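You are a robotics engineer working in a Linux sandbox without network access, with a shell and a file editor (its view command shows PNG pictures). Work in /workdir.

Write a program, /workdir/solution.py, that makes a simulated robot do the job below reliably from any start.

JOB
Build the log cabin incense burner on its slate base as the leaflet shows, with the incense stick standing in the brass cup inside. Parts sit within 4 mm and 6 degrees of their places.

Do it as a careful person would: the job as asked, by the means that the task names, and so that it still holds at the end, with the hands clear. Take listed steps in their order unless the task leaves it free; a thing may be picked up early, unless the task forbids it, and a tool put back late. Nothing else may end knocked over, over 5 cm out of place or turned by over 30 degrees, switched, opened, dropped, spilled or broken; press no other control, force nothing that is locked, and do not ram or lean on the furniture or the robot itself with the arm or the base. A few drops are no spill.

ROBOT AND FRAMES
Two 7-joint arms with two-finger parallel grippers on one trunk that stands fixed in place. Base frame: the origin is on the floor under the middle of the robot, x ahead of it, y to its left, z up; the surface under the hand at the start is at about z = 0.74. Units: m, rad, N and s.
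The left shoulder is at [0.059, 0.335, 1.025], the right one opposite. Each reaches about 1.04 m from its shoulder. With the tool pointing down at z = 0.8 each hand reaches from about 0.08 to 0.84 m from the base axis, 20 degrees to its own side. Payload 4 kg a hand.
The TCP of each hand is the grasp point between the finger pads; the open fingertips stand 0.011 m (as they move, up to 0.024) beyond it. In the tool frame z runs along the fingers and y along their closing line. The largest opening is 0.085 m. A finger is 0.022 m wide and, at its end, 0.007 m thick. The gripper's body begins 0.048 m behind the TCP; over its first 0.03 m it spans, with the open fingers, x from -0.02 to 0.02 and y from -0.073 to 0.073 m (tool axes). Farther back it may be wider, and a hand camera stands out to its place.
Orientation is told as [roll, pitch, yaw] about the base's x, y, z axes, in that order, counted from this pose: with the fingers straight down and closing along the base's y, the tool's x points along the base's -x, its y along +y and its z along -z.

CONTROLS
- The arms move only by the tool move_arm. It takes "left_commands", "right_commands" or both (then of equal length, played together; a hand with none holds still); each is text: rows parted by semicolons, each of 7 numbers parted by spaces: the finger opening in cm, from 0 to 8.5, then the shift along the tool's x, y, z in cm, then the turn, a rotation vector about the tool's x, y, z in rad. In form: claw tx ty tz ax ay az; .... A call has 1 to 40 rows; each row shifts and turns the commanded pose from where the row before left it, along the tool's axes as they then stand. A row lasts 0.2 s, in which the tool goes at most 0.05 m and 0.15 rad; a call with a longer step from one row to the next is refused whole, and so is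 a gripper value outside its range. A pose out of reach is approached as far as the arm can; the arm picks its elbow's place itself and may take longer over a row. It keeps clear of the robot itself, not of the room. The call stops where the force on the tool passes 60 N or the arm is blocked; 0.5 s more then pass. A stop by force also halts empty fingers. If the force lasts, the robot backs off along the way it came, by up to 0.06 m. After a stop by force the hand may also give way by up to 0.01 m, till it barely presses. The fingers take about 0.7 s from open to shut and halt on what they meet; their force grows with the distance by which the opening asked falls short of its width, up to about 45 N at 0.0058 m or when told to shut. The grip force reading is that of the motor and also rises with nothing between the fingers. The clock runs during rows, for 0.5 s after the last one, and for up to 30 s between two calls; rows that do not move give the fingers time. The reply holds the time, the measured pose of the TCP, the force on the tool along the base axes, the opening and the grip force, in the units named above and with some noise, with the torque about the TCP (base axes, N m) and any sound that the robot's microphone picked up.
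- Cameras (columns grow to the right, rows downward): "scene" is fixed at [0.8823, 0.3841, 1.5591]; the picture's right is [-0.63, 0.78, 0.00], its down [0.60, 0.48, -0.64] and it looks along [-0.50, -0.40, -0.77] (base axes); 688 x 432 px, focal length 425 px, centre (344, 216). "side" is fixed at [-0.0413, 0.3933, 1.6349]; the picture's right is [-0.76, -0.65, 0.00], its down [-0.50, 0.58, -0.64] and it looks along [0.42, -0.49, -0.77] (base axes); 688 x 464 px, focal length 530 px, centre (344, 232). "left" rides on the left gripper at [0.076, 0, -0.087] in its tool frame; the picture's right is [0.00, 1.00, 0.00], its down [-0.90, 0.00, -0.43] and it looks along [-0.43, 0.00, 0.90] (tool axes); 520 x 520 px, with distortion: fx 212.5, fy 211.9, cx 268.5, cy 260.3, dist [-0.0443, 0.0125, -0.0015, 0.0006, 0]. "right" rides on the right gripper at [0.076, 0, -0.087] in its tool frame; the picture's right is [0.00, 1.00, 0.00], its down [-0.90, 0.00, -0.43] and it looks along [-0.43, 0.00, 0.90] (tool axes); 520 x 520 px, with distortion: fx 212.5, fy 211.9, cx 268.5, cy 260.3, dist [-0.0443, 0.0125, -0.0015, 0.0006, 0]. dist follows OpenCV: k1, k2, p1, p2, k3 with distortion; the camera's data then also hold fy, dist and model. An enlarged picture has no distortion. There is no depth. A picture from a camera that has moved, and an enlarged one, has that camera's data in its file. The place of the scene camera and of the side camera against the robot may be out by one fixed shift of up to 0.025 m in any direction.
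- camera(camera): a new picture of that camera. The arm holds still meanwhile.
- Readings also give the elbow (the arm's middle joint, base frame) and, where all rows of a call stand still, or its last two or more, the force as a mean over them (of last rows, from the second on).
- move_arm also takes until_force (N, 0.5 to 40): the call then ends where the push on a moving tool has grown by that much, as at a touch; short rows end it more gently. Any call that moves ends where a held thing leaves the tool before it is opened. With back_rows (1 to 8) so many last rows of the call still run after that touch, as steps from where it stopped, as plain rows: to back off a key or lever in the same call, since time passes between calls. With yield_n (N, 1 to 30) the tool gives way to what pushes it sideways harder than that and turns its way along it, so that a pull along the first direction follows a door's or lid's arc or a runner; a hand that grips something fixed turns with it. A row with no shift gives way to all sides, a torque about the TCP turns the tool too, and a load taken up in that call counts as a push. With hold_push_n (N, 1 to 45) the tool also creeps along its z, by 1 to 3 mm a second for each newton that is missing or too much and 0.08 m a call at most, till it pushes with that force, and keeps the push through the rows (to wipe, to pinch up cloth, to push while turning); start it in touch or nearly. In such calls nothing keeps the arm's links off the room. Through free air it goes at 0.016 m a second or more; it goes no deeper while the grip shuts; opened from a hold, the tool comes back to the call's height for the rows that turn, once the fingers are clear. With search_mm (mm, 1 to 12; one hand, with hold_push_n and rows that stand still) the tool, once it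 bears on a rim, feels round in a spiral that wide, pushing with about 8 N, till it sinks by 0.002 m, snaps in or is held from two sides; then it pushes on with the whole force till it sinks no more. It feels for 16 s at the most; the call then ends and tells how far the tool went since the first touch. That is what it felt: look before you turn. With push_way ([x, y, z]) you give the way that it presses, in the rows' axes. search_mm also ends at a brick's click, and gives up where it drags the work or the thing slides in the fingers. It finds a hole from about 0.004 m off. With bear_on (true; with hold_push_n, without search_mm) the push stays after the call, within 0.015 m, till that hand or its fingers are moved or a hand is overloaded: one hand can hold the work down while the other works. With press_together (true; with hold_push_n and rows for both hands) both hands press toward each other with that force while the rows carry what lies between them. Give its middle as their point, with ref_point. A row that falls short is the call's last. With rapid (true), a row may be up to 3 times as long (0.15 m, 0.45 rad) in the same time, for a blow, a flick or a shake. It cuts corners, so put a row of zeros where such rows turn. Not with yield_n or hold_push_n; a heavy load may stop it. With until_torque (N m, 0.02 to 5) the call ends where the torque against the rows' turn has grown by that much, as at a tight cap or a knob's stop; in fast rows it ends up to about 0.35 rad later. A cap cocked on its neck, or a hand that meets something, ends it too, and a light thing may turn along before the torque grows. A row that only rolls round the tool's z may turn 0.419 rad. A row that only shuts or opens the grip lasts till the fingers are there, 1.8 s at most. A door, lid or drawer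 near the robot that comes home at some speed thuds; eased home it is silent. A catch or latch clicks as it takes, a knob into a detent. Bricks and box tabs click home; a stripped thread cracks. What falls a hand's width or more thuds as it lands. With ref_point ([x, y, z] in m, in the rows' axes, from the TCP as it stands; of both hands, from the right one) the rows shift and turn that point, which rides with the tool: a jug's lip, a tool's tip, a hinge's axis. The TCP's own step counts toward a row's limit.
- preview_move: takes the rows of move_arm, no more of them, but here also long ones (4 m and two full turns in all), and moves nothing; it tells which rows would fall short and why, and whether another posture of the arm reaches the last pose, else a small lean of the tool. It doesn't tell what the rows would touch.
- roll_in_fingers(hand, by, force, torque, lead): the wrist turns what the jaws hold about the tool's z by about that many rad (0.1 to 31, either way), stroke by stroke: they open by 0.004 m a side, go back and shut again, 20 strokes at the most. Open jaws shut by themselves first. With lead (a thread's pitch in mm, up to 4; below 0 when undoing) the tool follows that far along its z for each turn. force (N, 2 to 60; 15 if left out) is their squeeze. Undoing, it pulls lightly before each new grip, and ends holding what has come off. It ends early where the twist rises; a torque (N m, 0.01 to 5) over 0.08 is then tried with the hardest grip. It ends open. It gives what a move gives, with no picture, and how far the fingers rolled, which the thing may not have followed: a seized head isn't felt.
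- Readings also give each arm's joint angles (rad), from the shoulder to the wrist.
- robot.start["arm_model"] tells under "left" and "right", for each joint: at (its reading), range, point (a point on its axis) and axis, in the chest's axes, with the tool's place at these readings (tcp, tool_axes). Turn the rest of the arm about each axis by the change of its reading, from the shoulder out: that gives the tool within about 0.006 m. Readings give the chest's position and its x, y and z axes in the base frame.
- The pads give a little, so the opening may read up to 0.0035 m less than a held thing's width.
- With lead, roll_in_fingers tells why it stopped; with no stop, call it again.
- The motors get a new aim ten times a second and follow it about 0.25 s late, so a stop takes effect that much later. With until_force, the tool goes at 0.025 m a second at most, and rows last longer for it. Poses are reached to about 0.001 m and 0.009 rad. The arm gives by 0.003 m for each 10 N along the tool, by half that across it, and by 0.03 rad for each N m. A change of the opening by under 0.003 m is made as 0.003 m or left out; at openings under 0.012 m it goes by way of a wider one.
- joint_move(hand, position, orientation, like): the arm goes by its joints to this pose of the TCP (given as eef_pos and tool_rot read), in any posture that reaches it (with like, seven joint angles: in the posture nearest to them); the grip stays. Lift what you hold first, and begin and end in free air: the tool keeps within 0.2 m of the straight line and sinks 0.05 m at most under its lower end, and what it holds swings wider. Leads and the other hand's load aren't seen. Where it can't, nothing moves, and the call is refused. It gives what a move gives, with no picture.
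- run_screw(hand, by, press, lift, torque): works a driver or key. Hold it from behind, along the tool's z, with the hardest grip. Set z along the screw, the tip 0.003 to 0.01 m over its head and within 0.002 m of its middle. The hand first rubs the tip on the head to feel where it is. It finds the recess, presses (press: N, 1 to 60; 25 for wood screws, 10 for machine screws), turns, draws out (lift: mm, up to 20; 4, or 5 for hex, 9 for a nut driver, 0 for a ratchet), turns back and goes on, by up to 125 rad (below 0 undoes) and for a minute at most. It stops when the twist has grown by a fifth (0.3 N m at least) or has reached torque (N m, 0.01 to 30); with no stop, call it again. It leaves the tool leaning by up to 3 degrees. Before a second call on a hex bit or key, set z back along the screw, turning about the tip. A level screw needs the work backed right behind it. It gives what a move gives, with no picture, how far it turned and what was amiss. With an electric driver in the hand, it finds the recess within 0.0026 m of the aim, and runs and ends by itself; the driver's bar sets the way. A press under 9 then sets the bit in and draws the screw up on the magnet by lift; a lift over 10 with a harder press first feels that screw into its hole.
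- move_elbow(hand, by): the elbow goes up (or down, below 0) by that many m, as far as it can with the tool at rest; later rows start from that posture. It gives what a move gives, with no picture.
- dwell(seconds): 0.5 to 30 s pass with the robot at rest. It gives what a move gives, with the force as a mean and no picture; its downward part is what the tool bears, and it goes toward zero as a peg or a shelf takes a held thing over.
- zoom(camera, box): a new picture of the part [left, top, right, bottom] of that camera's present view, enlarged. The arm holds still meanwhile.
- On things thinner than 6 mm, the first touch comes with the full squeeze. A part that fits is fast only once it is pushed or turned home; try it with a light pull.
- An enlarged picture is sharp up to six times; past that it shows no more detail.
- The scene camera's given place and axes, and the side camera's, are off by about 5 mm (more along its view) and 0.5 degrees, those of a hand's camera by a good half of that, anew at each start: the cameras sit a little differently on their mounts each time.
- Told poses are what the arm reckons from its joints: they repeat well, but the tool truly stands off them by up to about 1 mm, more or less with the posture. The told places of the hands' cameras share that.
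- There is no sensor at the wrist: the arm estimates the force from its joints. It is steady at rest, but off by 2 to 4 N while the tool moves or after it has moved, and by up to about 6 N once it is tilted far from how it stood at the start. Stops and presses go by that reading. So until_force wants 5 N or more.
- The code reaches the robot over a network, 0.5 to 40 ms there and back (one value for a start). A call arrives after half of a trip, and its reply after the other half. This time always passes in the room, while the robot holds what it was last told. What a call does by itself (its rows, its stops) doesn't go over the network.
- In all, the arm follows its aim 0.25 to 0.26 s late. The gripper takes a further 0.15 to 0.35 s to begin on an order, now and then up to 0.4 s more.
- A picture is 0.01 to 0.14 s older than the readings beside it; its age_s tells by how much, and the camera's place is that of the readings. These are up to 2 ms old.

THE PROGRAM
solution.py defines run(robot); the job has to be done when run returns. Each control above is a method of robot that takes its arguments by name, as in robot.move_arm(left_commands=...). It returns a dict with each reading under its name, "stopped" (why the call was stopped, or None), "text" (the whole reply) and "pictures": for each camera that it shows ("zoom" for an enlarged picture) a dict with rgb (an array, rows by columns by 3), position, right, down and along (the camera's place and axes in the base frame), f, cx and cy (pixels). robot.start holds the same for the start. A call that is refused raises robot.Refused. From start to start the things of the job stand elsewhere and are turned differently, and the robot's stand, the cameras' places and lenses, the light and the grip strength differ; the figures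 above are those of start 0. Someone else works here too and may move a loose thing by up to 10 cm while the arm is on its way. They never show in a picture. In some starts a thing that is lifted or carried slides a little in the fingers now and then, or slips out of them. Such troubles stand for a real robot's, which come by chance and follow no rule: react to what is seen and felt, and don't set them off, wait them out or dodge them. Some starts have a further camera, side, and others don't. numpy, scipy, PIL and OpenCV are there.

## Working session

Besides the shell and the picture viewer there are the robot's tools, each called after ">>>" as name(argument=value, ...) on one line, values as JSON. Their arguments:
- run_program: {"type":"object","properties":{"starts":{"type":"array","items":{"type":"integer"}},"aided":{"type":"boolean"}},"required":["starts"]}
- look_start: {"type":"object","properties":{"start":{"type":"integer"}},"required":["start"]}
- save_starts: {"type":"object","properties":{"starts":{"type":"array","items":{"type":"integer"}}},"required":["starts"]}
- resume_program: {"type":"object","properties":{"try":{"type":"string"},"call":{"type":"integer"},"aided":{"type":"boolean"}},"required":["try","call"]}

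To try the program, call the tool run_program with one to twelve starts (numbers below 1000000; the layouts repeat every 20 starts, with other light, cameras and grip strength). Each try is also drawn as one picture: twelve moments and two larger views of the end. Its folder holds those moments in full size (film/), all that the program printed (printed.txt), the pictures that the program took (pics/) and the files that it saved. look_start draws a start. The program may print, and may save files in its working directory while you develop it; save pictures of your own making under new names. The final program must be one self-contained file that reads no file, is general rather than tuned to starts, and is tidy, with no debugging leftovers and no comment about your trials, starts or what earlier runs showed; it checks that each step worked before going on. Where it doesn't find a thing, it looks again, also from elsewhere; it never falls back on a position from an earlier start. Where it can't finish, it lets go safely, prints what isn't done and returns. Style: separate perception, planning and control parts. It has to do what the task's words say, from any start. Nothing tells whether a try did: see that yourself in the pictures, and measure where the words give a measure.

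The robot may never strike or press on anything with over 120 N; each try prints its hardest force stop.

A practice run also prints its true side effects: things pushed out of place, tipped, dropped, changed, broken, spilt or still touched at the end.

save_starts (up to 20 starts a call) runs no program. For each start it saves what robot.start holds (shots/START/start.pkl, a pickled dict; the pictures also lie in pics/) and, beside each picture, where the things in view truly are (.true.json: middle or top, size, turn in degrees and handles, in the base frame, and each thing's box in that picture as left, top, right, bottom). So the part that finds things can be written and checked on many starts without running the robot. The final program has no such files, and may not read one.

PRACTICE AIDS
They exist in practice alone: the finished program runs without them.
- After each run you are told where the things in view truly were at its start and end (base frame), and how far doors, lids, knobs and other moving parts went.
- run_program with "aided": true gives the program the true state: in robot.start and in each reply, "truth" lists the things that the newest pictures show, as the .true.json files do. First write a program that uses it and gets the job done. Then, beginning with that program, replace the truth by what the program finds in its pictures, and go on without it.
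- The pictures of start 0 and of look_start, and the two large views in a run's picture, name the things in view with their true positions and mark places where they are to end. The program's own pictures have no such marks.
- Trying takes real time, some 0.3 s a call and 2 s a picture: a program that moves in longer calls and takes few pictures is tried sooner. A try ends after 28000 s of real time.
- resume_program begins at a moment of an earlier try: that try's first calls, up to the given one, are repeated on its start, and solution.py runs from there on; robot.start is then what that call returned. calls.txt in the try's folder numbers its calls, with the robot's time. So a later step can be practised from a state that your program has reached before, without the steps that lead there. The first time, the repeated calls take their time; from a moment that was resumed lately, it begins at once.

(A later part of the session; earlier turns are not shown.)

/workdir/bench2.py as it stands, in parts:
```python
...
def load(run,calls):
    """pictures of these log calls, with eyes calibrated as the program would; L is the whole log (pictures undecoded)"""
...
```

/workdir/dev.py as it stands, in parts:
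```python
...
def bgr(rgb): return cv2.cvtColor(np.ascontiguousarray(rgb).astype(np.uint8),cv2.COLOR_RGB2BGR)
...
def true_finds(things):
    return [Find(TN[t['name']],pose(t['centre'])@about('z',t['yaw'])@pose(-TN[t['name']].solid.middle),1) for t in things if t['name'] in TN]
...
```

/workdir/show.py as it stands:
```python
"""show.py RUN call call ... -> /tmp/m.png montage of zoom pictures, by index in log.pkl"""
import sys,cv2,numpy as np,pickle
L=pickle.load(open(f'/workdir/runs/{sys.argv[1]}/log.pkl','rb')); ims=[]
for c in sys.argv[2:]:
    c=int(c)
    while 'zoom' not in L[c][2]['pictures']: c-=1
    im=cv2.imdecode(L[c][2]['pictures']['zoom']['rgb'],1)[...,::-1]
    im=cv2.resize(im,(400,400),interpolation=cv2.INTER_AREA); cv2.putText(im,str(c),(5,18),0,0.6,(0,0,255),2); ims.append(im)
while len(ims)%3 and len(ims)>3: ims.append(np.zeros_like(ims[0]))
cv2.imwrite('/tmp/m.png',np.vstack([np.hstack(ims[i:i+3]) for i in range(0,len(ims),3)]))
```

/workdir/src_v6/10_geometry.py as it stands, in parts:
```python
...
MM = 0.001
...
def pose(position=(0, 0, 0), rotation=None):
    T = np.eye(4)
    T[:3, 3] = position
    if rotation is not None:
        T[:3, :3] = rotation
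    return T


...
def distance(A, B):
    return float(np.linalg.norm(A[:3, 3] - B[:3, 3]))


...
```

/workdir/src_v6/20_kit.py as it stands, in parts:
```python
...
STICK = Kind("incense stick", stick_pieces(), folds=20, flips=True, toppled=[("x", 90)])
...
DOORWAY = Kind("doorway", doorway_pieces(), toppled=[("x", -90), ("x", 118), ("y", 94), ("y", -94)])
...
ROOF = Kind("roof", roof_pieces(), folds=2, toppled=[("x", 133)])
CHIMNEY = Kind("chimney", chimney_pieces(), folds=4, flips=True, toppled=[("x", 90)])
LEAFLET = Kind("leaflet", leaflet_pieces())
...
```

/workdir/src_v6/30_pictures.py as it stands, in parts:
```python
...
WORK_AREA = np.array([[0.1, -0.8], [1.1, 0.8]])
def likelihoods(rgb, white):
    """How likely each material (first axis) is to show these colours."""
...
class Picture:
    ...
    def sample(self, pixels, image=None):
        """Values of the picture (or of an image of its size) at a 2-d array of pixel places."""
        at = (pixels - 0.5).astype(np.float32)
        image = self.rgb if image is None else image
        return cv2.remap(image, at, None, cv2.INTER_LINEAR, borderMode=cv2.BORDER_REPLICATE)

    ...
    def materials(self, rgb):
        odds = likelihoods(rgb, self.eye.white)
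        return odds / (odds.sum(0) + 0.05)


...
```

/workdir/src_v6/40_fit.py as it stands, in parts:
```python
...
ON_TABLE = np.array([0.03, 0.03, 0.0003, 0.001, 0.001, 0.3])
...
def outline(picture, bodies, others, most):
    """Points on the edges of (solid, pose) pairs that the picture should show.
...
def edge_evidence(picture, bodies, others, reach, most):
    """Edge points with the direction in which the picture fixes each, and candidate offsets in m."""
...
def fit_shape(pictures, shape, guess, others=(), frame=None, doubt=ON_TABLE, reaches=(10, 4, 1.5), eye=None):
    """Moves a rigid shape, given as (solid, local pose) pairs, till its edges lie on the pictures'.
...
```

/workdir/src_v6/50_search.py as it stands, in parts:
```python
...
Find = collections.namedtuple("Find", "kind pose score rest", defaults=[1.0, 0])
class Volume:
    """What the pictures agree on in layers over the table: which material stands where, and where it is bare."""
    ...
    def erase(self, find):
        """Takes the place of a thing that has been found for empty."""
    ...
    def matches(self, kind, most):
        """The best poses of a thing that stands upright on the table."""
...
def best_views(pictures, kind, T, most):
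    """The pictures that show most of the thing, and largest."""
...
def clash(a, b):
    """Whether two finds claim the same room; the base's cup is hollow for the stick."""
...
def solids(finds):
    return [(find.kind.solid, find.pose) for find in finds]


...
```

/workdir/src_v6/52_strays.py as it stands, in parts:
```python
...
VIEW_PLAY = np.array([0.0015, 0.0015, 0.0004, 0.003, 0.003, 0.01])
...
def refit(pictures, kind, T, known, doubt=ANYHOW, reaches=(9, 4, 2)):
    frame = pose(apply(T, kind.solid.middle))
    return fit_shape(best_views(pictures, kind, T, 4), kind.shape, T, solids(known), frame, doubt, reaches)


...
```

View /tmp/m.png

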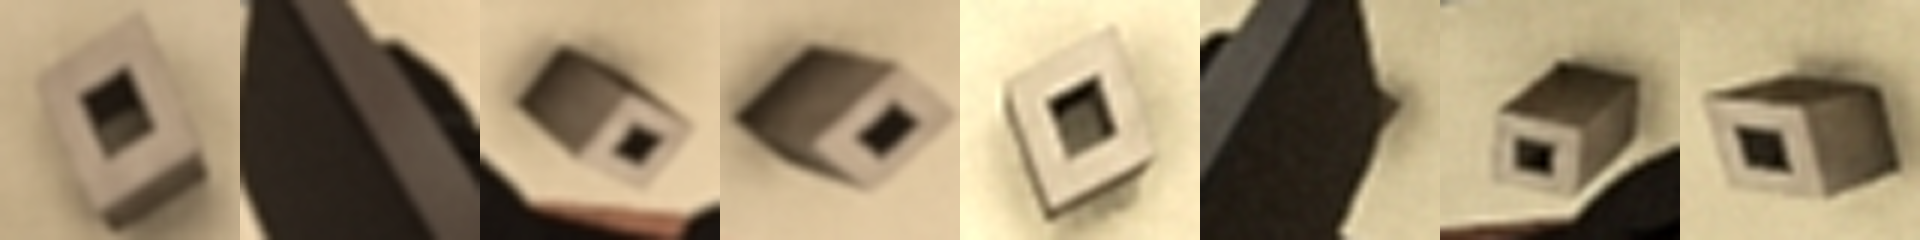

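```bash
cd /workdir; for f in runs/02[3-7]_start*/trace.txt; do echo -n "$(dirname $f | cut -c6-) "; grep " search " $f | grep -o "chimney [0-9.]* \[[^]]*\]\|incense stick [0-9.]* \[[^]]*\]\|doorway [0-9.]*" | tr '\n' ' '; echo; done; cat src/20_kit.py
```

```text
023_start59 
024_start42 incense stick 0.75 [565 -103 755] chimney 0.79 [314 -46 759] doorway 0.64 
024_start59 doorway 0.88 incense stick 0.85 [447 -74 755] chimney 0.76 [446 68 757] 
024_start61 incense stick 0.89 [673 -228 755] chimney 0.80 [417 -14 758] doorway 0.75 
024_start64 doorway 0.83 chimney 0.81 [360 -16 756] incense stick 0.69 [306 -89 755] 
024_start66 doorway 0.86 incense stick 0.79 [521 -118 755] chimney 0.79 [306 55 756] 
024_start73 incense stick 0.72 [335 -262 755] chimney 0.80 [296 183 757] doorway 0.70 
025_start66 
026_start42 
027_start81 doorway 0.78 chimney 0.67 [1029 -457 757] incense stick 0.75 [674 -229 755] 
027_start84 doorway 0.84 incense stick 0.81 [307 -91 754] chimney 0.71 [361 -18 756] 
027_start86 doorway 0.87 incense stick 0.88 [521 -117 755] chimney 0.80 [307 55 757] 
027_start88 incense stick 0.88 [368 88 755] doorway 0.84 chimney 0.81 [435 -181 757] 
027_start89 incense stick 0.88 [380 -243 755] doorway 0.80 chimney 0.82 [317 -83 757] 
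027_start90 incense stick 0.79 [697 -179 755] doorway 0.75 chimney 0.69 [422 -116 757] 
027_start91 doorway 0.85 incense stick 0.81 [428 -116 755] chimney 0.77 [338 -62 756] 
027_start92 chimney 0.85 [291 -22 757] incense stick 0.88 [282 -140 755] doorway 0.80 
027_start93 chimney 0.75 [296 183 758] doorway 0.71 incense stick 0.64 [332 -259 755] 
027_start94 incense stick 0.85 [691 93 755] doorway 0.87 chimney 0.81 [328 28 758] 
027_start96 incense stick 0.84 [441 30 755] doorway 0.81 chimney 0.81 [417 97 758] 
027_start98 incense stick 0.89 [602 -134 755] doorway 0.81 chimney 0.73 [271 -20 758] 


# ---------------------------------------------------------------------------
# The kit and the hand: shapes in mm
# ---------------------------------------------------------------------------

TABLE_TOP = 0.74
SLATE_TOP = 16.0
COURSE = 13.0
EAVES = 75.0
SHORT_WALL, LONG_WALL = 70.0, 50.0


def box(xs, ys, zs):
    return list(itertools.product(xs, ys, zs))


def both(half):
    return -half, half


def ring(radius, z, sides=20):
    return [(radius * np.cos(a), radius * np.sin(a), z) for a in np.arange(sides) * 2 * np.pi / sides]


def log_pieces(half_length, notch_at, middle=(0, 0, 0), floor=-13.0):
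    """A log with a rounded square section and a chamfered notch above and below at each end."""
    def section(x, half_height=13.0, scale=1.0):
        a = np.arange(24) * np.pi / 12
        z = np.clip(13 * np.sign(np.sin(a)) * np.abs(np.sin(a)) ** 0.81, max(floor, -half_height), half_height)
        y = 13 * np.sign(np.round(np.cos(a), 6)) * np.maximum(1 - np.abs(z / 13) ** 2.47, 0) ** 0.405
        return np.c_[np.full(24, x), y * scale, z * scale] + middle

    inner, outer = notch_at - 13.6, notch_at + 13.6
    hulls = [[section(x, 6.9) for x in both(half_length - 1)],
             [section(x, 9.5) for x in both(inner)] + [section(x) for x in both(inner - 2.6)]]
    for s in (-1, 1):
        hulls.append([section(s * outer, 9.5), section(s * (outer + 2.6)),
                      section(s * (half_length - 0.8)), section(s * half_length, scale=0.94)])
    return [Convex(np.vstack(h), WOOD) for h in hulls]


def base_pieces():
    """The slate with the brass cup at its origin, the two half logs, and the kerb round the doorway's place."""
    pieces = [Convex(box(both(115), (-112, 84.6), (0, 14.8)) + box(both(114.3), (-111.3, 83.9), (SLATE_TOP,)), SLATE),
              Convex(ring(15, 15) + ring(19.1, 19.2), BRASS),
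              Convex(ring(10.8, 15) + ring(10.8, 26.8), BRASS),
              Convex(box(both(29.9), (-102.9, -96.7), (15, 19.4)) + box(both(28.4), (-101.4, -98.2), (20.9,)), STONE)]
    for s in (-1, 1):
        pieces += log_pieces(97, SHORT_WALL, (0, s * LONG_WALL, SLATE_TOP), floor=-1.0)
        pieces.append(Convex(box((s * 23.2, s * 29.9), (-98, -64.7), (15, 19.4))
                             + box((s * 24.7, s * 28.4), (-98, -66.2), (20.9,)), STONE))
    return pieces


def gable_pieces():
    y = both(13)
    pieces = [Convex(box(both(74), y, (6.5, 15)) + box(both(5.5), y, (63,)), WOOD),
              Convex(box(both(36.3), y, (2, 8)) + box(both(34.3), y, (0,)), WOOD)]
    for s in (-1, 1):
        pieces.append(Convex(box((s * 63.8, s * 74), y, (2, 8)) + box((s * 65.8, s * 74), y, (0,)), WOOD))
    return pieces


def roof_pieces():
    pieces = [Convex(box(both(105), both(7.3), (60, 73.8)), GREEN),
              Convex(box(both(16), both(16), (58.6, 78)) + box(both(16), both(16), (59,)), STONE),
              Convex(box(both(7), both(7), (77, 89.8)) + box(both(5.5), both(5.5), (92,)), BRASS)]
    for s in (-1, 1):
        pieces.append(Convex(box(both(105), (s * 86,), (0, 6.1)) + box(both(105), (0,), (59, 66.2)), GREEN))
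        pieces.append(Convex(box(both(16), (s * 16,), (52, 60)) + box(both(16), (s * 4,), (60,)), STONE))
    return pieces


def chimney_pieces():
    """A block with rounded edges, as four walls round its dark flue."""
    ball = np.vstack([ring(0.9 * np.cos(a), 0.9 * np.sin(a), 12) for a in np.radians(range(-90, 91, 30))])
    block = np.vstack([corner + ball for corner in np.array(box(both(15.1), both(15.1), (0.9, 33.1)))])
    wall = np.maximum(block, (-16, 7.6, 0))
    walls = [Convex(apply(about("z", heading), wall), STONE) for heading in range(0, 360, 90)]
    return [*walls, Convex(box(both(7.6), both(7.6), (0.2, 33.8)), BLACK)]


def doorway_pieces():
    return [Convex(box(both(22), both(15), (0.3, 15.4)), WOOD), Convex(box(both(18.9), (6.8, 14.9), (14, 56)), RED)]


def stick_pieces():
    return [Convex(ring(6.3, 0) + ring(7, 0.8) + ring(7, 29.2) + ring(6.3, 30), OLIVE)]


def leaflet_pieces():
    return [Convex(box(both(210), both(96), (0,)) + box(both(210), (56, 58), (265,)), STONE)]


class Kind:
    """A kind of thing: its shape, how many there are, the turns that leave it looking the same, and
    the ways in which it can rest on the table (upright first, then toppled by these turns)."""

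    def __init__(self, name, pieces, count=1, folds=1, flips=False, toppled=()):
        self.name, self.count, self.folds = name, count, folds
        self.solid = Solid(pieces)
        self.shape = [(self.solid, np.eye(4))]
        self.skin = self.solid.skin(0.015 if self.solid.radius > 0.2 else 0.006)
        self.hull = Solid([Convex(self.solid.points[ConvexHull(self.solid.points).vertices] / MM, TABLE)])
        turns = [np.eye(4), *(about(*way) for way in toppled)]
        self.rests = [shifted(T, -apply(T, self.hull.points)[:, 2].min() * UP) for T in turns]
        self.symmetries = [about("z", 360 * k / folds) for k in range(folds)]
        if flips:
            over = pose(self.solid.middle) @ about("x", 180) @ pose(-self.solid.middle)
            self.symmetries += [S @ over for S in self.symmetries]

    def mismatch(self, A, B):
        """How far any point of the thing has to move to get from one pose to the other."""
        points = apply(B, self.hull.points)
        return min(np.linalg.norm(apply(A @ S, self.hull.points) - points, axis=1).max() for S in self.symmetries)


BASE = Kind("slate base", base_pieces())
STICK = Kind("incense stick", stick_pieces(), folds=20, flips=True, toppled=[("x", 90)])
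SHORT_LOG = Kind("short log", log_pieces(77, LONG_WALL), count=4, folds=2, flips=True, toppled=[("x", 90), ("x", 45)])
LONG_LOG = Kind("long log", log_pieces(97, SHORT_WALL), count=4, folds=2, flips=True, toppled=[("x", 90), ("x", 45)])
DOORWAY = Kind("doorway", doorway_pieces(), toppled=[("x", -90), ("x", 118), ("y", 94), ("y", -94)])
GABLE = Kind("gable", gable_pieces(), count=2, folds=2, toppled=[("x", 90), ("y", 145)])
ROOF = Kind("roof", roof_pieces(), folds=2, toppled=[("x", 133)])
CHIMNEY = Kind("chimney", chimney_pieces(), folds=4, flips=True, toppled=[("x", 90)])
LEAFLET = Kind("leaflet", leaflet_pieces())
PARTS = (ROOF, GABLE, LONG_LOG, SHORT_LOG, DOORWAY, CHIMNEY, STICK)
LOGS = (SHORT_LOG, LONG_LOG)


def fingertip(gap):
    """How far the fingertips stand beyond the TCP at this opening: they swing on a link."""
    return 0.024 - 0.05715 + np.sqrt(0.05715 ** 2 - max(gap / 2 - 0.005, 0) ** 2)


@functools.cache
def hand_solid(gap_mm, with_camera=True):
    """The gripper and the wrist in the tool frame."""
    h, t = gap_mm / 2, fingertip(gap_mm * MM) / MM
    hulls = [box(both(21), both(32), (-47,)) + box(both(21), both(40), (-62,)) + ring(40, -80, 8) + ring(42, -140, 8),
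             ring(48, -140, 8) + ring(48, -350, 8)]
    for s in (-1, 1):
        def across(*ys):
            return [s * y for y in ys]
        hulls += [box(both(11), across(h, h + 7), (t, t - 38)) + box(both(7.5), across(h + 13.5), (t - 7, t - 38)),
                  box(both(13), across(h + 2, h + 14), (t - 36,)) + box(both(14), across(h + 1, h + 14), (t - 50,))
                  + box(both(14), across(h + 32), (t - 44, t - 58)),
                  box(both(19), across(h + 1, h + 14), (t - 48,)) + box(both(19), across(6, 20), (-82,)),
                  box(both(14), across(h + 22, h + 34), (t - 52,)) + box(both(14), across(36, h / 2 + 58), (-78, -92))]
    if with_camera:
        hulls += [box((58, 104), both(20), (-122, -72)) + box((35,), both(20), (-135, -110)),
                  box((40, 90), both(48), (-185, -148)), box((-60, -30), both(19), (-132, -86))]
    return Solid([Convex(points, BLACK) for points in hulls])


Hand = collections.namedtuple("Hand", "solid skin")


@functools.cache
def hand_kind(gap_mm):
    """A hand as a thing that is in the other hand's way."""
    return Hand(hand_solid(gap_mm), hand_solid(gap_mm).skin(0.008))
```

```bash
cd /workdir; export OMP_NUM_THREADS=1; python show.py 027_start81 11 13 15; cat src/60_reach.py src/68_paths.py
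```

```text
# ---------------------------------------------------------------------------
# Planning: what an arm can reach
# ---------------------------------------------------------------------------

FINGERS_DOWN = np.diag([-1.0, 1.0, -1.0])
NEAREST, FARTHEST = 0.275, 0.722
MOST_TWIST = 2.8


def tool_rotation(heading, lean=(0, 0, 0)):
    """Fingers down with the camera's side towards `heading`, then leant by a turn vector."""
    return turn(lean) @ turn((heading - np.pi) * UP) @ FINGERS_DOWN


def heading_and_lean(T):
    axis = np.cross(-UP, T[:3, 2])
    lean = unit(axis) * np.arctan2(np.linalg.norm(axis), -T[2, 2])
    x = turn(-lean) @ T[:3, 0]
    return np.arctan2(x[1], x[0]), lean


class Reach:
    """An elbow-up model of one arm; its methods take one tool pose or a stack of them."""

    def __init__(self, start, side):
        model = start["arm_model"][side]
        shoulder, elbow, wrist = np.array(model["point"])[[1, 3, 5]]
        self.shoulder = np.array(start["chest position"]) + shoulder @ np.array(start["chest axes"])
        self.upper, self.fore = np.linalg.norm(elbow - shoulder), np.linalg.norm(wrist - elbow)
        self.hand = np.linalg.norm(model["tcp"] - wrist)
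        self.twist_sign = -np.sign(model["axis"][6][2])

    def wrist(self, T):
        return T[..., :3, 3] - self.hand * T[..., :3, 2] - self.shoulder

    def bearing(self, T):
        wrist = self.wrist(T)
        return np.arctan2(wrist[..., 1], wrist[..., 0])

    def posture(self, T):
        """The wrist's distance from the shoulder, its bend and its twist."""
        wrist, x, z = self.wrist(T), T[..., :3, 0], T[..., :3, 2]
        span = np.linalg.norm(wrist, axis=-1)
        out = unit(wrist)
        up = unit(UP - out * out[..., 2:])
        cosine = np.clip((span ** 2 + self.fore ** 2 - self.upper ** 2) / (2 * span * self.fore), -1, 1)[..., None]
        forearm = cosine * out - np.sqrt(1 - cosine ** 2) * up
        hinge = unit(np.cross(forearm, z))
        bend = np.arccos(np.clip((forearm * z).sum(-1), -1, 1))
        bend = np.where((hinge * np.cross(UP, out)).sum(-1) > 0, bend, -bend)
        return span, bend, np.arctan2(-(x * hinge).sum(-1), (x * np.cross(z, hinge)).sum(-1))

    def strain(self, T):
        """Zero for an easy pose, rising towards the joints' ends, infinite beyond them."""
        span, bend, twist = self.posture(T)
        margins = np.array([(FARTHEST - span) / 0.04, (span - NEAREST) / 0.06, (bend - 0.25) / 0.35,
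                            (1.95 - bend) / 0.2, (MOST_TWIST - np.abs(twist)) / 0.6])
        return np.where(margins.min(0) < 0, np.inf, 1.5 * (np.maximum(1 - margins, 0) ** 2).sum(0))

    def pulled_in(self, T):
        """The pose moved level, towards or away from the shoulder, till the wrist is within reach."""
        wrist = self.wrist(T)
        level = np.hypot(*wrist[:2])
        limits = np.sqrt(np.maximum(np.array([NEAREST + 0.01, FARTHEST - 0.003]) ** 2 - wrist[2] ** 2, 0.2 ** 2))
        return shifted(T, np.r_[wrist[:2], 0] * (np.clip(level, *limits) / level - 1))

    def sweep(self, start, twist, goal):
        """Poses from start, where the wrist has this twist, to goal, turning the way the wrist can."""
        (heading0, lean0), (heading1, lean1) = heading_and_lean(start), heading_and_lean(goal)
        about_right = self.bearing(goal) - self.bearing(start) - (self.posture(goal)[2] - twist)
        swing = about_right + wrap(heading1 - heading0 - about_right)
        count = int(max(distance(start, goal) / 0.046, np.hypot(swing, np.linalg.norm(lean1 - lean0)) / 0.14)) + 1
        return [pose(start[:3, 3] + s * (goal[:3, 3] - start[:3, 3]),
                     tool_rotation(heading0 + s * swing, lean0 + s * (lean1 - lean0)))
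                for s in np.linspace(0, 1, count + 1)]


# ---------------------------------------------------------------------------
# Planning: paths
# ---------------------------------------------------------------------------

EMPTY_HEIGHTS = (0.112, 0.137, 0.162, 0.192, 0.232, 0.282)
LOADED_HEIGHTS = (0.052, 0.07, 0.09, *EMPTY_HEIGHTS)


def view_pose(arm, spot, height, twist, lean=0.0):
    """A tool pose that puts the camera at this height over a spot, as near as the arm can."""
    bearing = np.arctan2(*(np.asarray(spot)[:2] - arm.reach.shoulder[:2])[::-1])
    R = tool_rotation(bearing - twist, lean * np.array([np.sin(bearing), -np.cos(bearing), 0]))
    camera = np.r_[spot[0], spot[1], TABLE_TOP + height]
    return arm.reach.pulled_in(pose(camera - R @ arm.eye.mount[:3, 3], R))


def parking(arm):
    return view_pose(arm, (0.42, 0.63 * arm.sign), 0.4, np.clip(arm.twist, -1.2, 1.2))


def lifted(reach, T, height, bodies):
    """The pose raised till hand and load are this high over the table, and kept within reach."""
    low = min(lowest(solid, T @ local) for solid, local in bodies)
    return reach.pulled_in(shifted(T, max(height - low, 0) * UP))


def route(arm, goal, cloud):
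    """A path up from where the tool is, over all that stands on the table, to a pose above the goal; or None."""
    bodies = [(hand_solid(round(max(arm.opening, arm.gap) / MM)), np.eye(4))]
    if arm.load:
        bodies.append((arm.load.kind.solid, arm.load.held))
    sweep = arm.reach.sweep(arm.tool, arm.twist, goal)
    best, widest = None, 0.0
    for height in LOADED_HEIGHTS if arm.load else EMPTY_HEIGHTS:
        path = [lifted(arm.reach, T, height, bodies) for T in sweep]
        gap = min(room(solid, T @ local, cloud) for T in path for solid, local in bodies)
        if gap > widest + 0.003:
            best, widest = path, gap
        if gap > 0.02:
            break
    if best and best[0][2, 3] - arm.tool[2, 3] > 0.035:
        best.insert(0, arm.reach.pulled_in(shifted(arm.tool, 0.03 * UP)))
    return best
```

View /tmp/m.png

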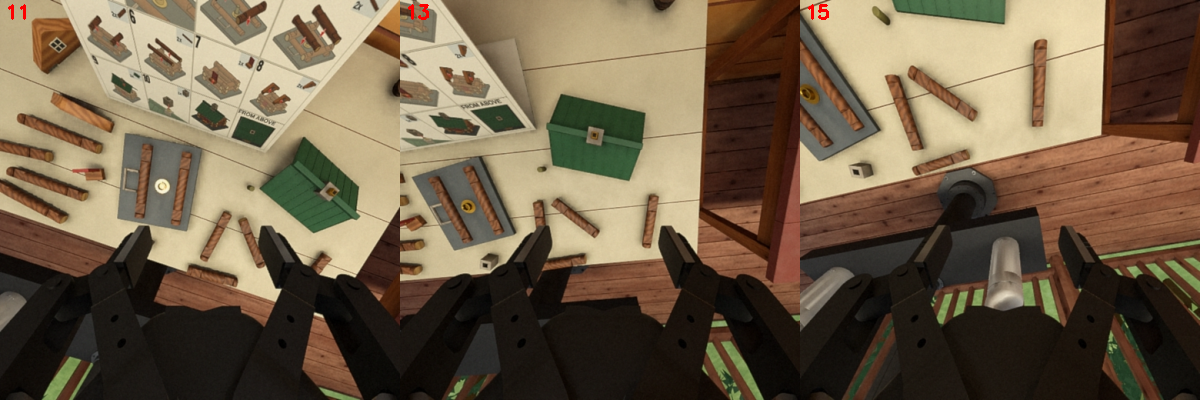

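```bash
cd /workdir; cat src/70_control.py
```

```text
# ---------------------------------------------------------------------------
# Control: the arms with their grippers and cameras
# ---------------------------------------------------------------------------

WIDE_OPEN = 0.085
MOST_ROWS = 40
ROW_SHIFT, ROW_TURN = 0.049, 0.147
PARKED_JOINTS = (-0.7, 0.2, 0.0, 1.6, 0.0, 1.35)


class Trouble(Exception):
    """A step did not go as planned; things round `spot` may not be as believed."""

    def __init__(self, what, spot):
        super().__init__(what)
        self.spot = np.array(spot[:2])


class Stuck(Exception):
    """The job cannot be finished."""


def tool_reading(reply, side):
    rotation = Rotation.from_euler("xyz", reply[f"{side}_tool_rot"]).as_matrix()
    return pose(reply[f"{side}_eef_pos"], rotation @ FINGERS_DOWN)


class Arm:
    """One arm: where its tool is, what it holds, and the poses at which it came to grief."""

    def __init__(self, robot, side):
        self.robot, self.side = robot, side
        self.sign = 1 if side == "left" else -1
        self.reach = Reach(robot.start, side)
        self.opening = WIDE_OPEN
        self.load = None
        self.parked = True
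        self.setbacks = []
        self.eye = Eye(robot.start["pictures"][side], tool_reading(robot.start, side))
        self.read(robot.start)

    def read(self, reply):
        def reading(name):
            return reply[f"{self.side}_{name}"]
        self.told = tool_reading(reply, self.side)
        self.tool = shifted(self.told, self.eye.offset)
        self.gap = reading("finger_gap")
        self.twist = self.reach.twist_sign * reading("joint angles")[6]
        self.wound = abs(reading("joint angles")[2]) > 1.5
        self.stopped = reply["stopped"]

    def finds(self):
        """The hand and its load as things that stand in the room."""
        load = [Find(self.load.kind, self.tool @ self.load.held)] if self.load else []
        return [Find(hand_kind(round(self.gap / MM)), self.tool), *load]

    def rows(self, path):
        """The steps, in the tool's own axes, that lead along the poses; they are shorter with a load."""
        rows, last, pace = [], self.tool, 0.5 if self.load else 1.0
        for T in path:
            count = int(max(distance(last, T) / ROW_SHIFT, angle(last, T) / ROW_TURN) / pace) + 1
            poses = [between(last, T, k / count) for k in range(count + 1)]
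            for a, b in itertools.pairwise(poses):
                step = inverse(a) @ b
                rows.append(np.r_[100 * step[:3, 3], turn_vector(step[:3, :3])])
            last = T
        return rows

    def text(self, rows):
        return ";".join(" ".join(f"{v:.4f}" for v in (100 * self.opening, *row)) for row in rows)

    def send(self, rows, **options):
        try:
            self.read(self.robot.move_arm(**{f"{self.side}_commands": self.text(rows)}, **options))
        except self.robot.Refused as refusal:
            raise Trouble(f"a move was refused: {refusal}", self.tool[:3, 3]) from refusal
        if self.load and self.gap < self.load.width - 0.0042:
            kind, self.load = self.load.kind, None
            raise Trouble(f"the {kind.name} slipped out of the fingers", self.tool[:3, 3])

    def move(self, path, settle=0, **options):
        """Follows the poses; tells whether the tool got to the last one."""
        for first in range(0, len(path), MOST_ROWS):
            leg = path[first:first + MOST_ROWS]
            rows = self.rows(leg) + [np.zeros(6)] * settle
            for row in range(0, len(rows), MOST_ROWS):
                self.send(rows[row:row + MOST_ROWS], **options)
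                if self.stopped:
                    return False
            if distance(self.tool, leg[-1]) > 0.012 or angle(self.tool, leg[-1]) > 0.06:
                return False
        return True

    def go(self, path, **options):
        """Follows the poses, or raises Trouble."""
        if not self.move(path, **options):
            self.setbacks.append(path[-1])
            raise Trouble(f"the {self.side} hand did not get to where it was sent", self.tool[:3, 3])

    def set_fingers(self, opening):
        self.opening = opening
        self.send([np.zeros(6)])

    def grasp(self, load):
        self.set_fingers(max(load.width - 0.006, 0.0))
        if abs(self.gap - load.width) > 0.004:
            self.set_fingers(min(max(self.gap, load.width) + RELEASE_ROOM, WIDE_OPEN))
            raise Trouble(f"the fingers did not take the {load.kind.name}", self.tool[:3, 3])
        self.load = load

    def release(self):
        load, self.load = self.load, None
        self.set_fingers(load.width + RELEASE_ROOM)

    def back_off(self, settle=0):
        self.move([self.reach.pulled_in(backed(self.tool, rise)) for rise in (0.015, 0.04, 0.07)], settle=settle)

    def unwind(self):
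        """Brings the parked arm back to its plain posture, as a wound-up shoulder runs into its stop."""
        orientation = Rotation.from_matrix(self.told[:3, :3] @ FINGERS_DOWN).as_euler("xyz")
        like = [*PARKED_JOINTS, float(self.reach.twist_sign * self.reach.posture(self.tool)[2])]
        with contextlib.suppress(self.robot.Refused):
            self.read(self.robot.joint_move(hand=self.side, position=self.told[:3, 3].tolist(),
                                            orientation=orientation.tolist(), like=like))

    def look(self, points=None, margin=0.0):
        """A picture of the points with this much room round them; without points, the whole view."""
        lens = self.eye.lens
        size = min(lens["rgb"].shape[:2])
        middle, half = np.full(2, size / 2), size / 2
        if points is not None:
            local = apply(inverse(self.tool @ self.eye.mount), points)
            depth = np.maximum(local[:, 2:], 0.02)
            flat = np.vstack([(local[:, :2] + s * margin) / depth for s in (-1, 1)])
            flat *= 1 + lens["dist"][0] * np.minimum((flat ** 2).sum(1, keepdims=True), 1.5)
            pixels = np.clip(flat * lens["f"] + [lens["cx"], lens["cy"]], 0, size)
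            half = np.clip(np.ptp(pixels, axis=0).max() / 2, size / 10, size / 2)
            middle = np.clip((pixels.min(0) + pixels.max(0)) / 2, half, size - half)
        corner, side = (middle - half).astype(int).tolist(), int(2 * half)
        data = self.robot.zoom(camera=self.side, box=[*corner, corner[0] + side, corner[1] + side])["pictures"]["zoom"]
        self.eye.compare(data, self.told)
        picture = Picture(data, self.eye, self.gap)
        self.tool = picture.tool
        return picture


class Crew:
    """Both arms: one works while the other waits at its side of the table."""

    def __init__(self, robot, scene):
        self.scene = scene
        self.arms = [Arm(robot, "right"), Arm(robot, "left")]
        self.arms[1].parked = False

    def other(self, arm):
        return self.arms[arm is self.arms[0]]

    def travel(self, arm, goal, settle=2):
        """Takes the tool to a pose above the goal; an arm that has wound up goes by its parking place."""
        if arm.wound:
            self.cross(arm, parking(arm))
            arm.unwind()
        self.cross(arm, goal, settle)

    def cross(self, arm, goal, settle=0):
        path = route(arm, goal, cloud_of(self.scene.finds() + self.other(arm).finds()))
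        if path is None:
            arm.setbacks.append(goal)
            raise Trouble(f"the {arm.side} hand has no clear way", goal[:3, 3])
        arm.go(path, settle=settle)

    def park(self, arm):
        self.cross(arm, parking(arm))
        arm.parked = True

    def use(self, arm):
        other = self.other(arm)
        if not other.parked and not other.load:
            self.park(other)
        arm.parked = False
        return arm

    def arm_for(self, spot):
        return self.use(min(self.arms, key=lambda arm: -arm.sign * spot[1] + 0.12 * arm.parked))
```

```bash
cd /workdir; export OMP_NUM_THREADS=1; cat > t58.py <<'E'
import sys
from bench2 import *
for run in sys.argv[1:]:
    L,P,W,truth,base=load(run,[])
    leaf=[t for t in truth if t.kind is LEAFLET]
    out=[]
    for kind in (CHIMNEY,STICK,DOORWAY):
        V=Volume(W,WORK_AREA,leaf)
        tr=[t for t in truth if t.kind is kind][0]
        rest=[t for t in truth if t.kind is not kind]
        for t in rest: V.erase(t)
        good=[];bad=[]
        for T in V.matches(kind,8):
            if any(clash(Find(kind,T),t) for t in rest): continue
            views=best_views(W,kind,T,3)
            f=fit_shape(views,kind.shape,T,solids(rest),reaches=(8,4,2.5))
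            (good if distance(f.pose,tr.pose)<0.012 else bad).append((round(f.score,2),round(f.seen),len(views),*np.round(f.pose[:2,3],2).tolist()))
        out.append('%s T%s F%s'%(kind.name[:4],max(good,default=(None,))[:3],max(bad,default=None)))
    print(run,*out,flush=True)
E
(python t58.py 027_start8{1,4,6,8,9} 027_start90 024_start{42,59,61} > /tmp/a.txt 2>&1 &  python t58.py 027_start9{1,2,3,4,6,8} 024_start{64,66,73} > /tmp/b.txt 2>&1; wait); cat /tmp/a.txt /tmp/b.txt
```

```text
027_start81 chim T(0.55, 85, 3) F(0.31, 12, 1, 1.0, -0.44) ince T(0.68, 22, 3) FNone door T(0.82, 62, 3) F(0.27, 61, 3, 0.57, 0.18)
027_start84 chim T(0.73, 73, 3) FNone ince T(0.7, 24, 3) FNone door T(0.77, 59, 3) FNone
027_start86 chim T(0.83, 101, 3) FNone ince T(0.88, 22, 3) FNone door T(0.9, 50, 3) FNone
027_start88 chim T(0.8, 90, 3) F(0.16, 39, 1, 0.93, -0.59) ince T(0.85, 24, 3) FNone door T(0.86, 80, 3) FNone
027_start89 chim T(0.83, 95, 3) F(0.26, 51, 2, 0.92, -0.51) ince T(0.89, 25, 3) FNone door T(0.82, 52, 3) FNone
027_start90 chim T(0.72, 101, 3) F(0.46, 12, 1, 0.98, -0.52) ince T(0.83, 21, 3) FNone door T(0.75, 74, 3) FNone
024_start42 chim T(0.75, 102, 3) F(0.25, 91, 3, 0.87, -0.41) ince T(0.79, 21, 3) FNone door T(0.64, 67, 3) FNone
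024_start59 chim T(0.76, 100, 3) F(0.23, 35, 1, 0.92, -0.54) ince T(0.85, 24, 3) FNone door T(0.88, 63, 3) FNone
024_start61 chim T(0.78, 85, 3) F(0.16, 13, 1, 0.97, -0.53) ince T(0.85, 23, 3) FNone door T(0.75, 63, 3) F(0.24, 58, 3, 0.56, 0.16)
027_start91 chim T(0.78, 65, 3) F(0.26, 28, 1, 0.92, -0.58) ince T(0.85, 24, 3) FNone door T(0.87, 71, 3) F(0.19, 64, 3, 0.38, 0.02)
027_start92 chim T(0.89, 91, 3) FNone ince T(0.88, 23, 3) FNone door T(0.81, 66, 3) FNone
027_start93 chim T(0.74, 82, 3) F(0.26, 75, 2, 0.87, -0.42) ince T(0.58, 21, 3) FNone door T(0.71, 60, 3) FNone
027_start94 chim T(0.81, 94, 3) FNone ince T(0.85, 23, 3) FNone door T(0.9, 54, 3) FNone
027_start96 chim T(0.82, 108, 3) F(0.3, 17, 1, 0.98, -0.49) ince T(0.88, 22, 3) FNone door T(0.79, 61, 3) FNone
027_start98 chim T(0.7, 82, 3) FNone ince T(0.88, 23, 3) FNone door T(0.8, 71, 3) FNone
024_start64 chim T(0.81, 79, 3) F(0.25, 61, 2, 0.88, -0.49) ince T(0.69, 26, 3) FNone door T(0.85, 60, 3) FNone
024_start66 chim T(0.77, 93, 3) FNone ince T(0.85, 24, 3) FNone door T(0.89, 55, 3) FNone
024_start73 chim T(0.75, 89, 3) F(0.2, 69, 2, 0.85, -0.49) ince T(0.71, 23, 3) FNone door T(0.72, 57, 3) FNone
```

```bash
cd /workdir; grep "TROUBLE\|DROP\|INSPECT\|HANDOVER\|UNWIND\|LANDING\|PUSH\|PICK.*none\|move.*False\|REVIEW" runs/027_start93/trace.txt | cut -c1-200
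```

```text
  96.5 #51 TROUBLE the short log is not where it was [553 -131 757] 14.5s after grasp []
  97.8 #52 REVIEW [553 -131]
 121.3 #67 INSPECT 9s True short log 0.88 [489 -208 752] r0; TRUE short [490 -210 753] y-151.0 t0
 139.5 #73 INSPECT 3s False incense stick 0.50 [488 52 774] rNone up[0.00 0.00 1.00]; TRUE incense [486 49 774] y134.0 t0
 149.1 #79 INSPECT 3s True incense stick 0.50 [488 52 774] rNone up[0.00 0.00 1.00]; TRUE incense [486 49 774] y134.0 t0
 401.1 #270 REVIEW [485 50]
 418.9 #284 INSPECT 3s True incense stick 0.56 [485 49 773] rNone up[0.00 0.00 1.00]; TRUE incense [486 49 774] y134.0 t0
 442.8 #295 TROUBLE the roof slipped out of the fingers [623 -336 890] 1.6s after grasp ['stopped in row 4 (right hand): the held thing left the tool; the comma']
 444.1 #296 REVIEW [623 -336]
 466.3 #310 INSPECT 6s False roof 0.55 [625 -334 786] r0; TRUE cabin [625 -336 786] y111.0 t0
 466.3 #310 REVIEW [620 -260]
 492.1 #324 INSPECT 6s False roof 0.54 [626 -334 786] r0; TRUE cabin [625 -336 786] y111.0 t0
 492.1 #324 REVIEW [620 -500]
 517.9 #338 INSPECT 7s False roof 0.48 [626 -335 786] r0; TRUE cabin [625 -336 786] y111.0 t0
 517.9 #338 REVIEW [380 -260]
 542.6 #352 INSPECT 6s False roof 0.54 [625 -334 786] r0; TRUE cabin [625 -336 786] y111.0 t0
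 542.6 #352 REVIEW [380 -500]
 566.9 #366 INSPECT 6s False roof 0.55 [626 -335 786] r0; TRUE cabin [625 -336 786] y111.0 t0
 566.9 #366 REVIEW [620 0]
 595.8 #380 INSPECT 3s False incense stick 0.45 [486 52 775] rNone up[-0.00 0.00 1.00]; TRUE incense [486 49 774] y134.0 t0
 605.6 #386 INSPECT 9s False doorway 0.38 [406 53 785] rNone up[-0.00 0.00 1.00]; TRUE cabin [405 50 784] y-90.0 t0
 620.5 #392 INSPECT 4s True incense stick 0.41 [486 52 775] rNone up[-0.00 0.00 1.00]; TRUE incense [486 49 774] y134.0 t0
 620.5 #392 REVIEW [380 0]
 644.5 #406 INSPECT 7s True doorway 0.60 [404 49 785] rNone up[-0.00 0.00 1.00]; TRUE cabin [405 50 784] y-90.0 t0
 659.5 #412 INSPECT 3s False incense stick 0.44 [485 49 774] rNone up[-0.00 0.00 1.00]; TRUE incense [486 49 774] y134.0 t0
 669.0 #418 INSPECT 3s True incense stick 0.43 [485 49 774] rNone up[-0.00 0.00 1.00]; TRUE incense [486 49 774] y134.0 t0
 669.0 #418 REVIEW [620 260]
 685.0 #427 REVIEW [380 260]
 695.8 #435 REVIEW [620 500]
 706.7 #443 REVIEW [380 500]
 717.0 #451 REVIEW [380 0]
 736.8 #465 INSPECT 3s True incense stick 0.59 [486 48 774] rNone up[0.00 0.00 1.00]; TRUE incense [486 49 774] y134.0 t0
 736.8 #465 REVIEW [380 260]
 748.1 #473 REVIEW [380 -260]
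 770.4 #488 INSPECT 7s True roof 0.56 [626 -334 786] r0; TRUE cabin [625 -336 786] y111.0 t0
 794.6 #498 TROUBLE the roof slipped out of the fingers [625 -335 957] 2.2s after grasp ['stopped in row 7 (right hand): the held thing left the tool; the comma']
 795.8 #499 REVIEW [625 -335]
 816.9 #513 INSPECT 7s False roof 0.54 [626 -334 786] r0; TRUE cabin [626 -335 786] y107.0 t0
 816.9 #513 REVIEW [620 -260]
 842.2 #527 INSPECT 7s True roof 0.56 [626 -334 786] r0; TRUE cabin [626 -335 786] y107.0 t0
 899.9 #564 REVIEW [486 50]
```

```bash
cd /workdir; export OMP_NUM_THREADS=1; sed -n 1,7p runs/027_start93/trace.txt | cut -c1-600; python show.py 027_start93 306 308 310 382 384 386
```

```text
   7.0 #3 search 2s slate base 0.95 [472 49 755] r0;
  20.9 #9    fit calibrate slate base s0.96 n1843 d [-0.7 2.5 0.1] [0.0 -0.1 -0.5] eye [1.1 -0.8 0.8 6.6 -4.4 8.3]
  34.9 #18 search 1s slate base 0.96 [473 52 755] r0;
  48.2 #24    fit calibrate slate base s0.95 n1959 d [-2.2 -2.9 -0.0] [0.0 -0.1 -0.4] eye [-0.6 -1.9 -1.5 2.2 -2.5 5.0]
  55.9 #30 search 3s leaflet 0.81 [790 27 876] r0;
  55.9 #30 search 8s long log 0.95 [279 344 754] r0; gable 0.91 [629 60 770] r0; short log 0.92 [548 -131 757] r0; long log 0.86 [658 358 753] r0; short log 0.89 [312 -209 752] r0; gable 0.83 [506 422 771] r0; long log 0.82 [405 335 754] r0; long log 0.76 [353 326 753] r0; short log 0.79 [415 -402 756] r0; chimney 0.75 [296 183 758] r0; doorway 0.71 [565 273 768] r0; roof 0.69 [624 -333 785] r0; incense stick 0.64 [332 -259 755] r0; short log 0.66 [318 38 753] r0;
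  55.9 #30 PICK 0s left incense stick 0.64 [332 -259 755] r0; of 240 z [0.00 -0.00 -1.00] open 28 cost 1.2
```

View /tmp/m.png

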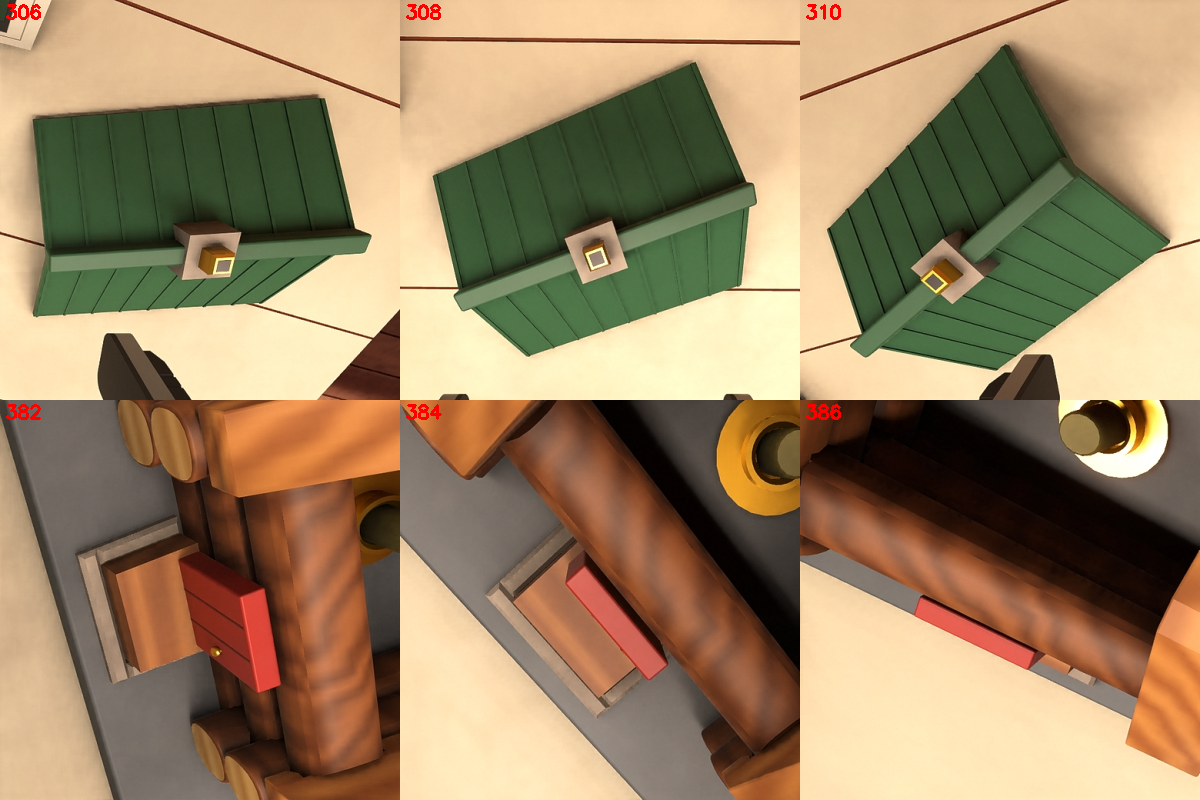

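```bash
cd /workdir; export OMP_NUM_THREADS=1; cat > t59.py <<'E'
import sys
from bench2 import *
run='027_start93'
L,P,W,truth,base=load(run,[306,308,310,382,384,386,376,378,380])
for s in ('left','right'):
    e=[p for p in W if p.side==s][0].eye; print(s,e.white.round(),(e.error*1000).round(1),e.offset*1000)
ps=[P[c] for c in (306,308,310)]
tr=[t for t in true_finds(ps[0].truth) if t.kind is ROOF][0]
f=refit(ps,ROOF,tr.pose,[],ON_TABLE,(8,3,1.5)); print('joint',f.score,f.seen)
ims=[]
for p in ps:
    g=refit([p],ROOF,f.pose,[],VIEW_PLAY,(3,1.5)); print(p.call,p.side,round(g.score,2),((g.pose[:3,3]-f.pose[:3,3])*1000).round(1))
    pts,px,n,m,cl=outline(p,[(ROOF.solid,f.pose)],[],450)
    e=edge_evidence(p,[(ROOF.solid,f.pose)],[],1.5*MM,450)
    close=np.abs(e['offsets'])<(0.6*MM+e['pixel'])[:,None]; w=(e['weights']*close).max(1)
    im=bgr(p.rgb).copy()
    for (u,v),ww,c,wa in zip(px,w,cl,e['weights'].max(1)):
        if c>0.9: cv2.circle(im,(int(u),int(v)),2,(0,255,0) if ww>0.2 else (255,0,0) if wa>0.2 else (0,0,255),-1)
    ims.append(im)
    bad=(cl>0.9)&(e['weights'].max(1)<0.2)
    for k in np.flatnonzero(bad)[::25]:
        c=p.sample(np.array([[px[k]-3*n[k],px[k]+3*n[k]]]))[0]; print('  ',m[:,k],c.round(),p.materials(c).argmax(0), (likelihoods(c,p.eye.white)[m[:,k],[0,1]]).round(3),likelihoods(c,p.eye.white).max(0).round(3))
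cv2.imwrite('/tmp/m.png',np.hstack([cv2.resize(i,(600,600)) for i in ims]))
E
python t59.py
```

```text
left [212. 183. 145.] [-0.4 -2.1 -0.9  2.2 -3.   4.9] [-0.94897138 -0.58617586  0.21501581]
right [293. 248. 194.] [ 1.  -1.1  1.5  6.4 -3.8  7.5] [-0.57177141  0.09844992  0.48836529]
joint 0.5508111126920398 1052.704
306 right 0.94 [-2.6 -0.1 -0.3]
   [3 0] [[255. 221. 174.]
 [254. 219. 172.]] [0 0] [   0.026 2640.979] [1971.435 2640.979]
   [0 3] [[196. 163. 126.]
 [ 70.  54.  39.]] [0 6] [1447.918    0.003] [1447.918   95.754]
308 right 0.95 [ 0.1 -0.1 -0.2]
   [3 0] [[ 51.  40.  18.]
 [240. 208. 166.]] [5 6] [ 0.013 94.888] [ 37.356 148.841]
310 right 0.96 [ 2.2 -0.4  0.1]
   [6 3] [[ 30.  29.  13.]
 [ 93. 112.  80.]] [5 3] [ 0.024 15.2  ] [ 1.682 15.2  ]
```

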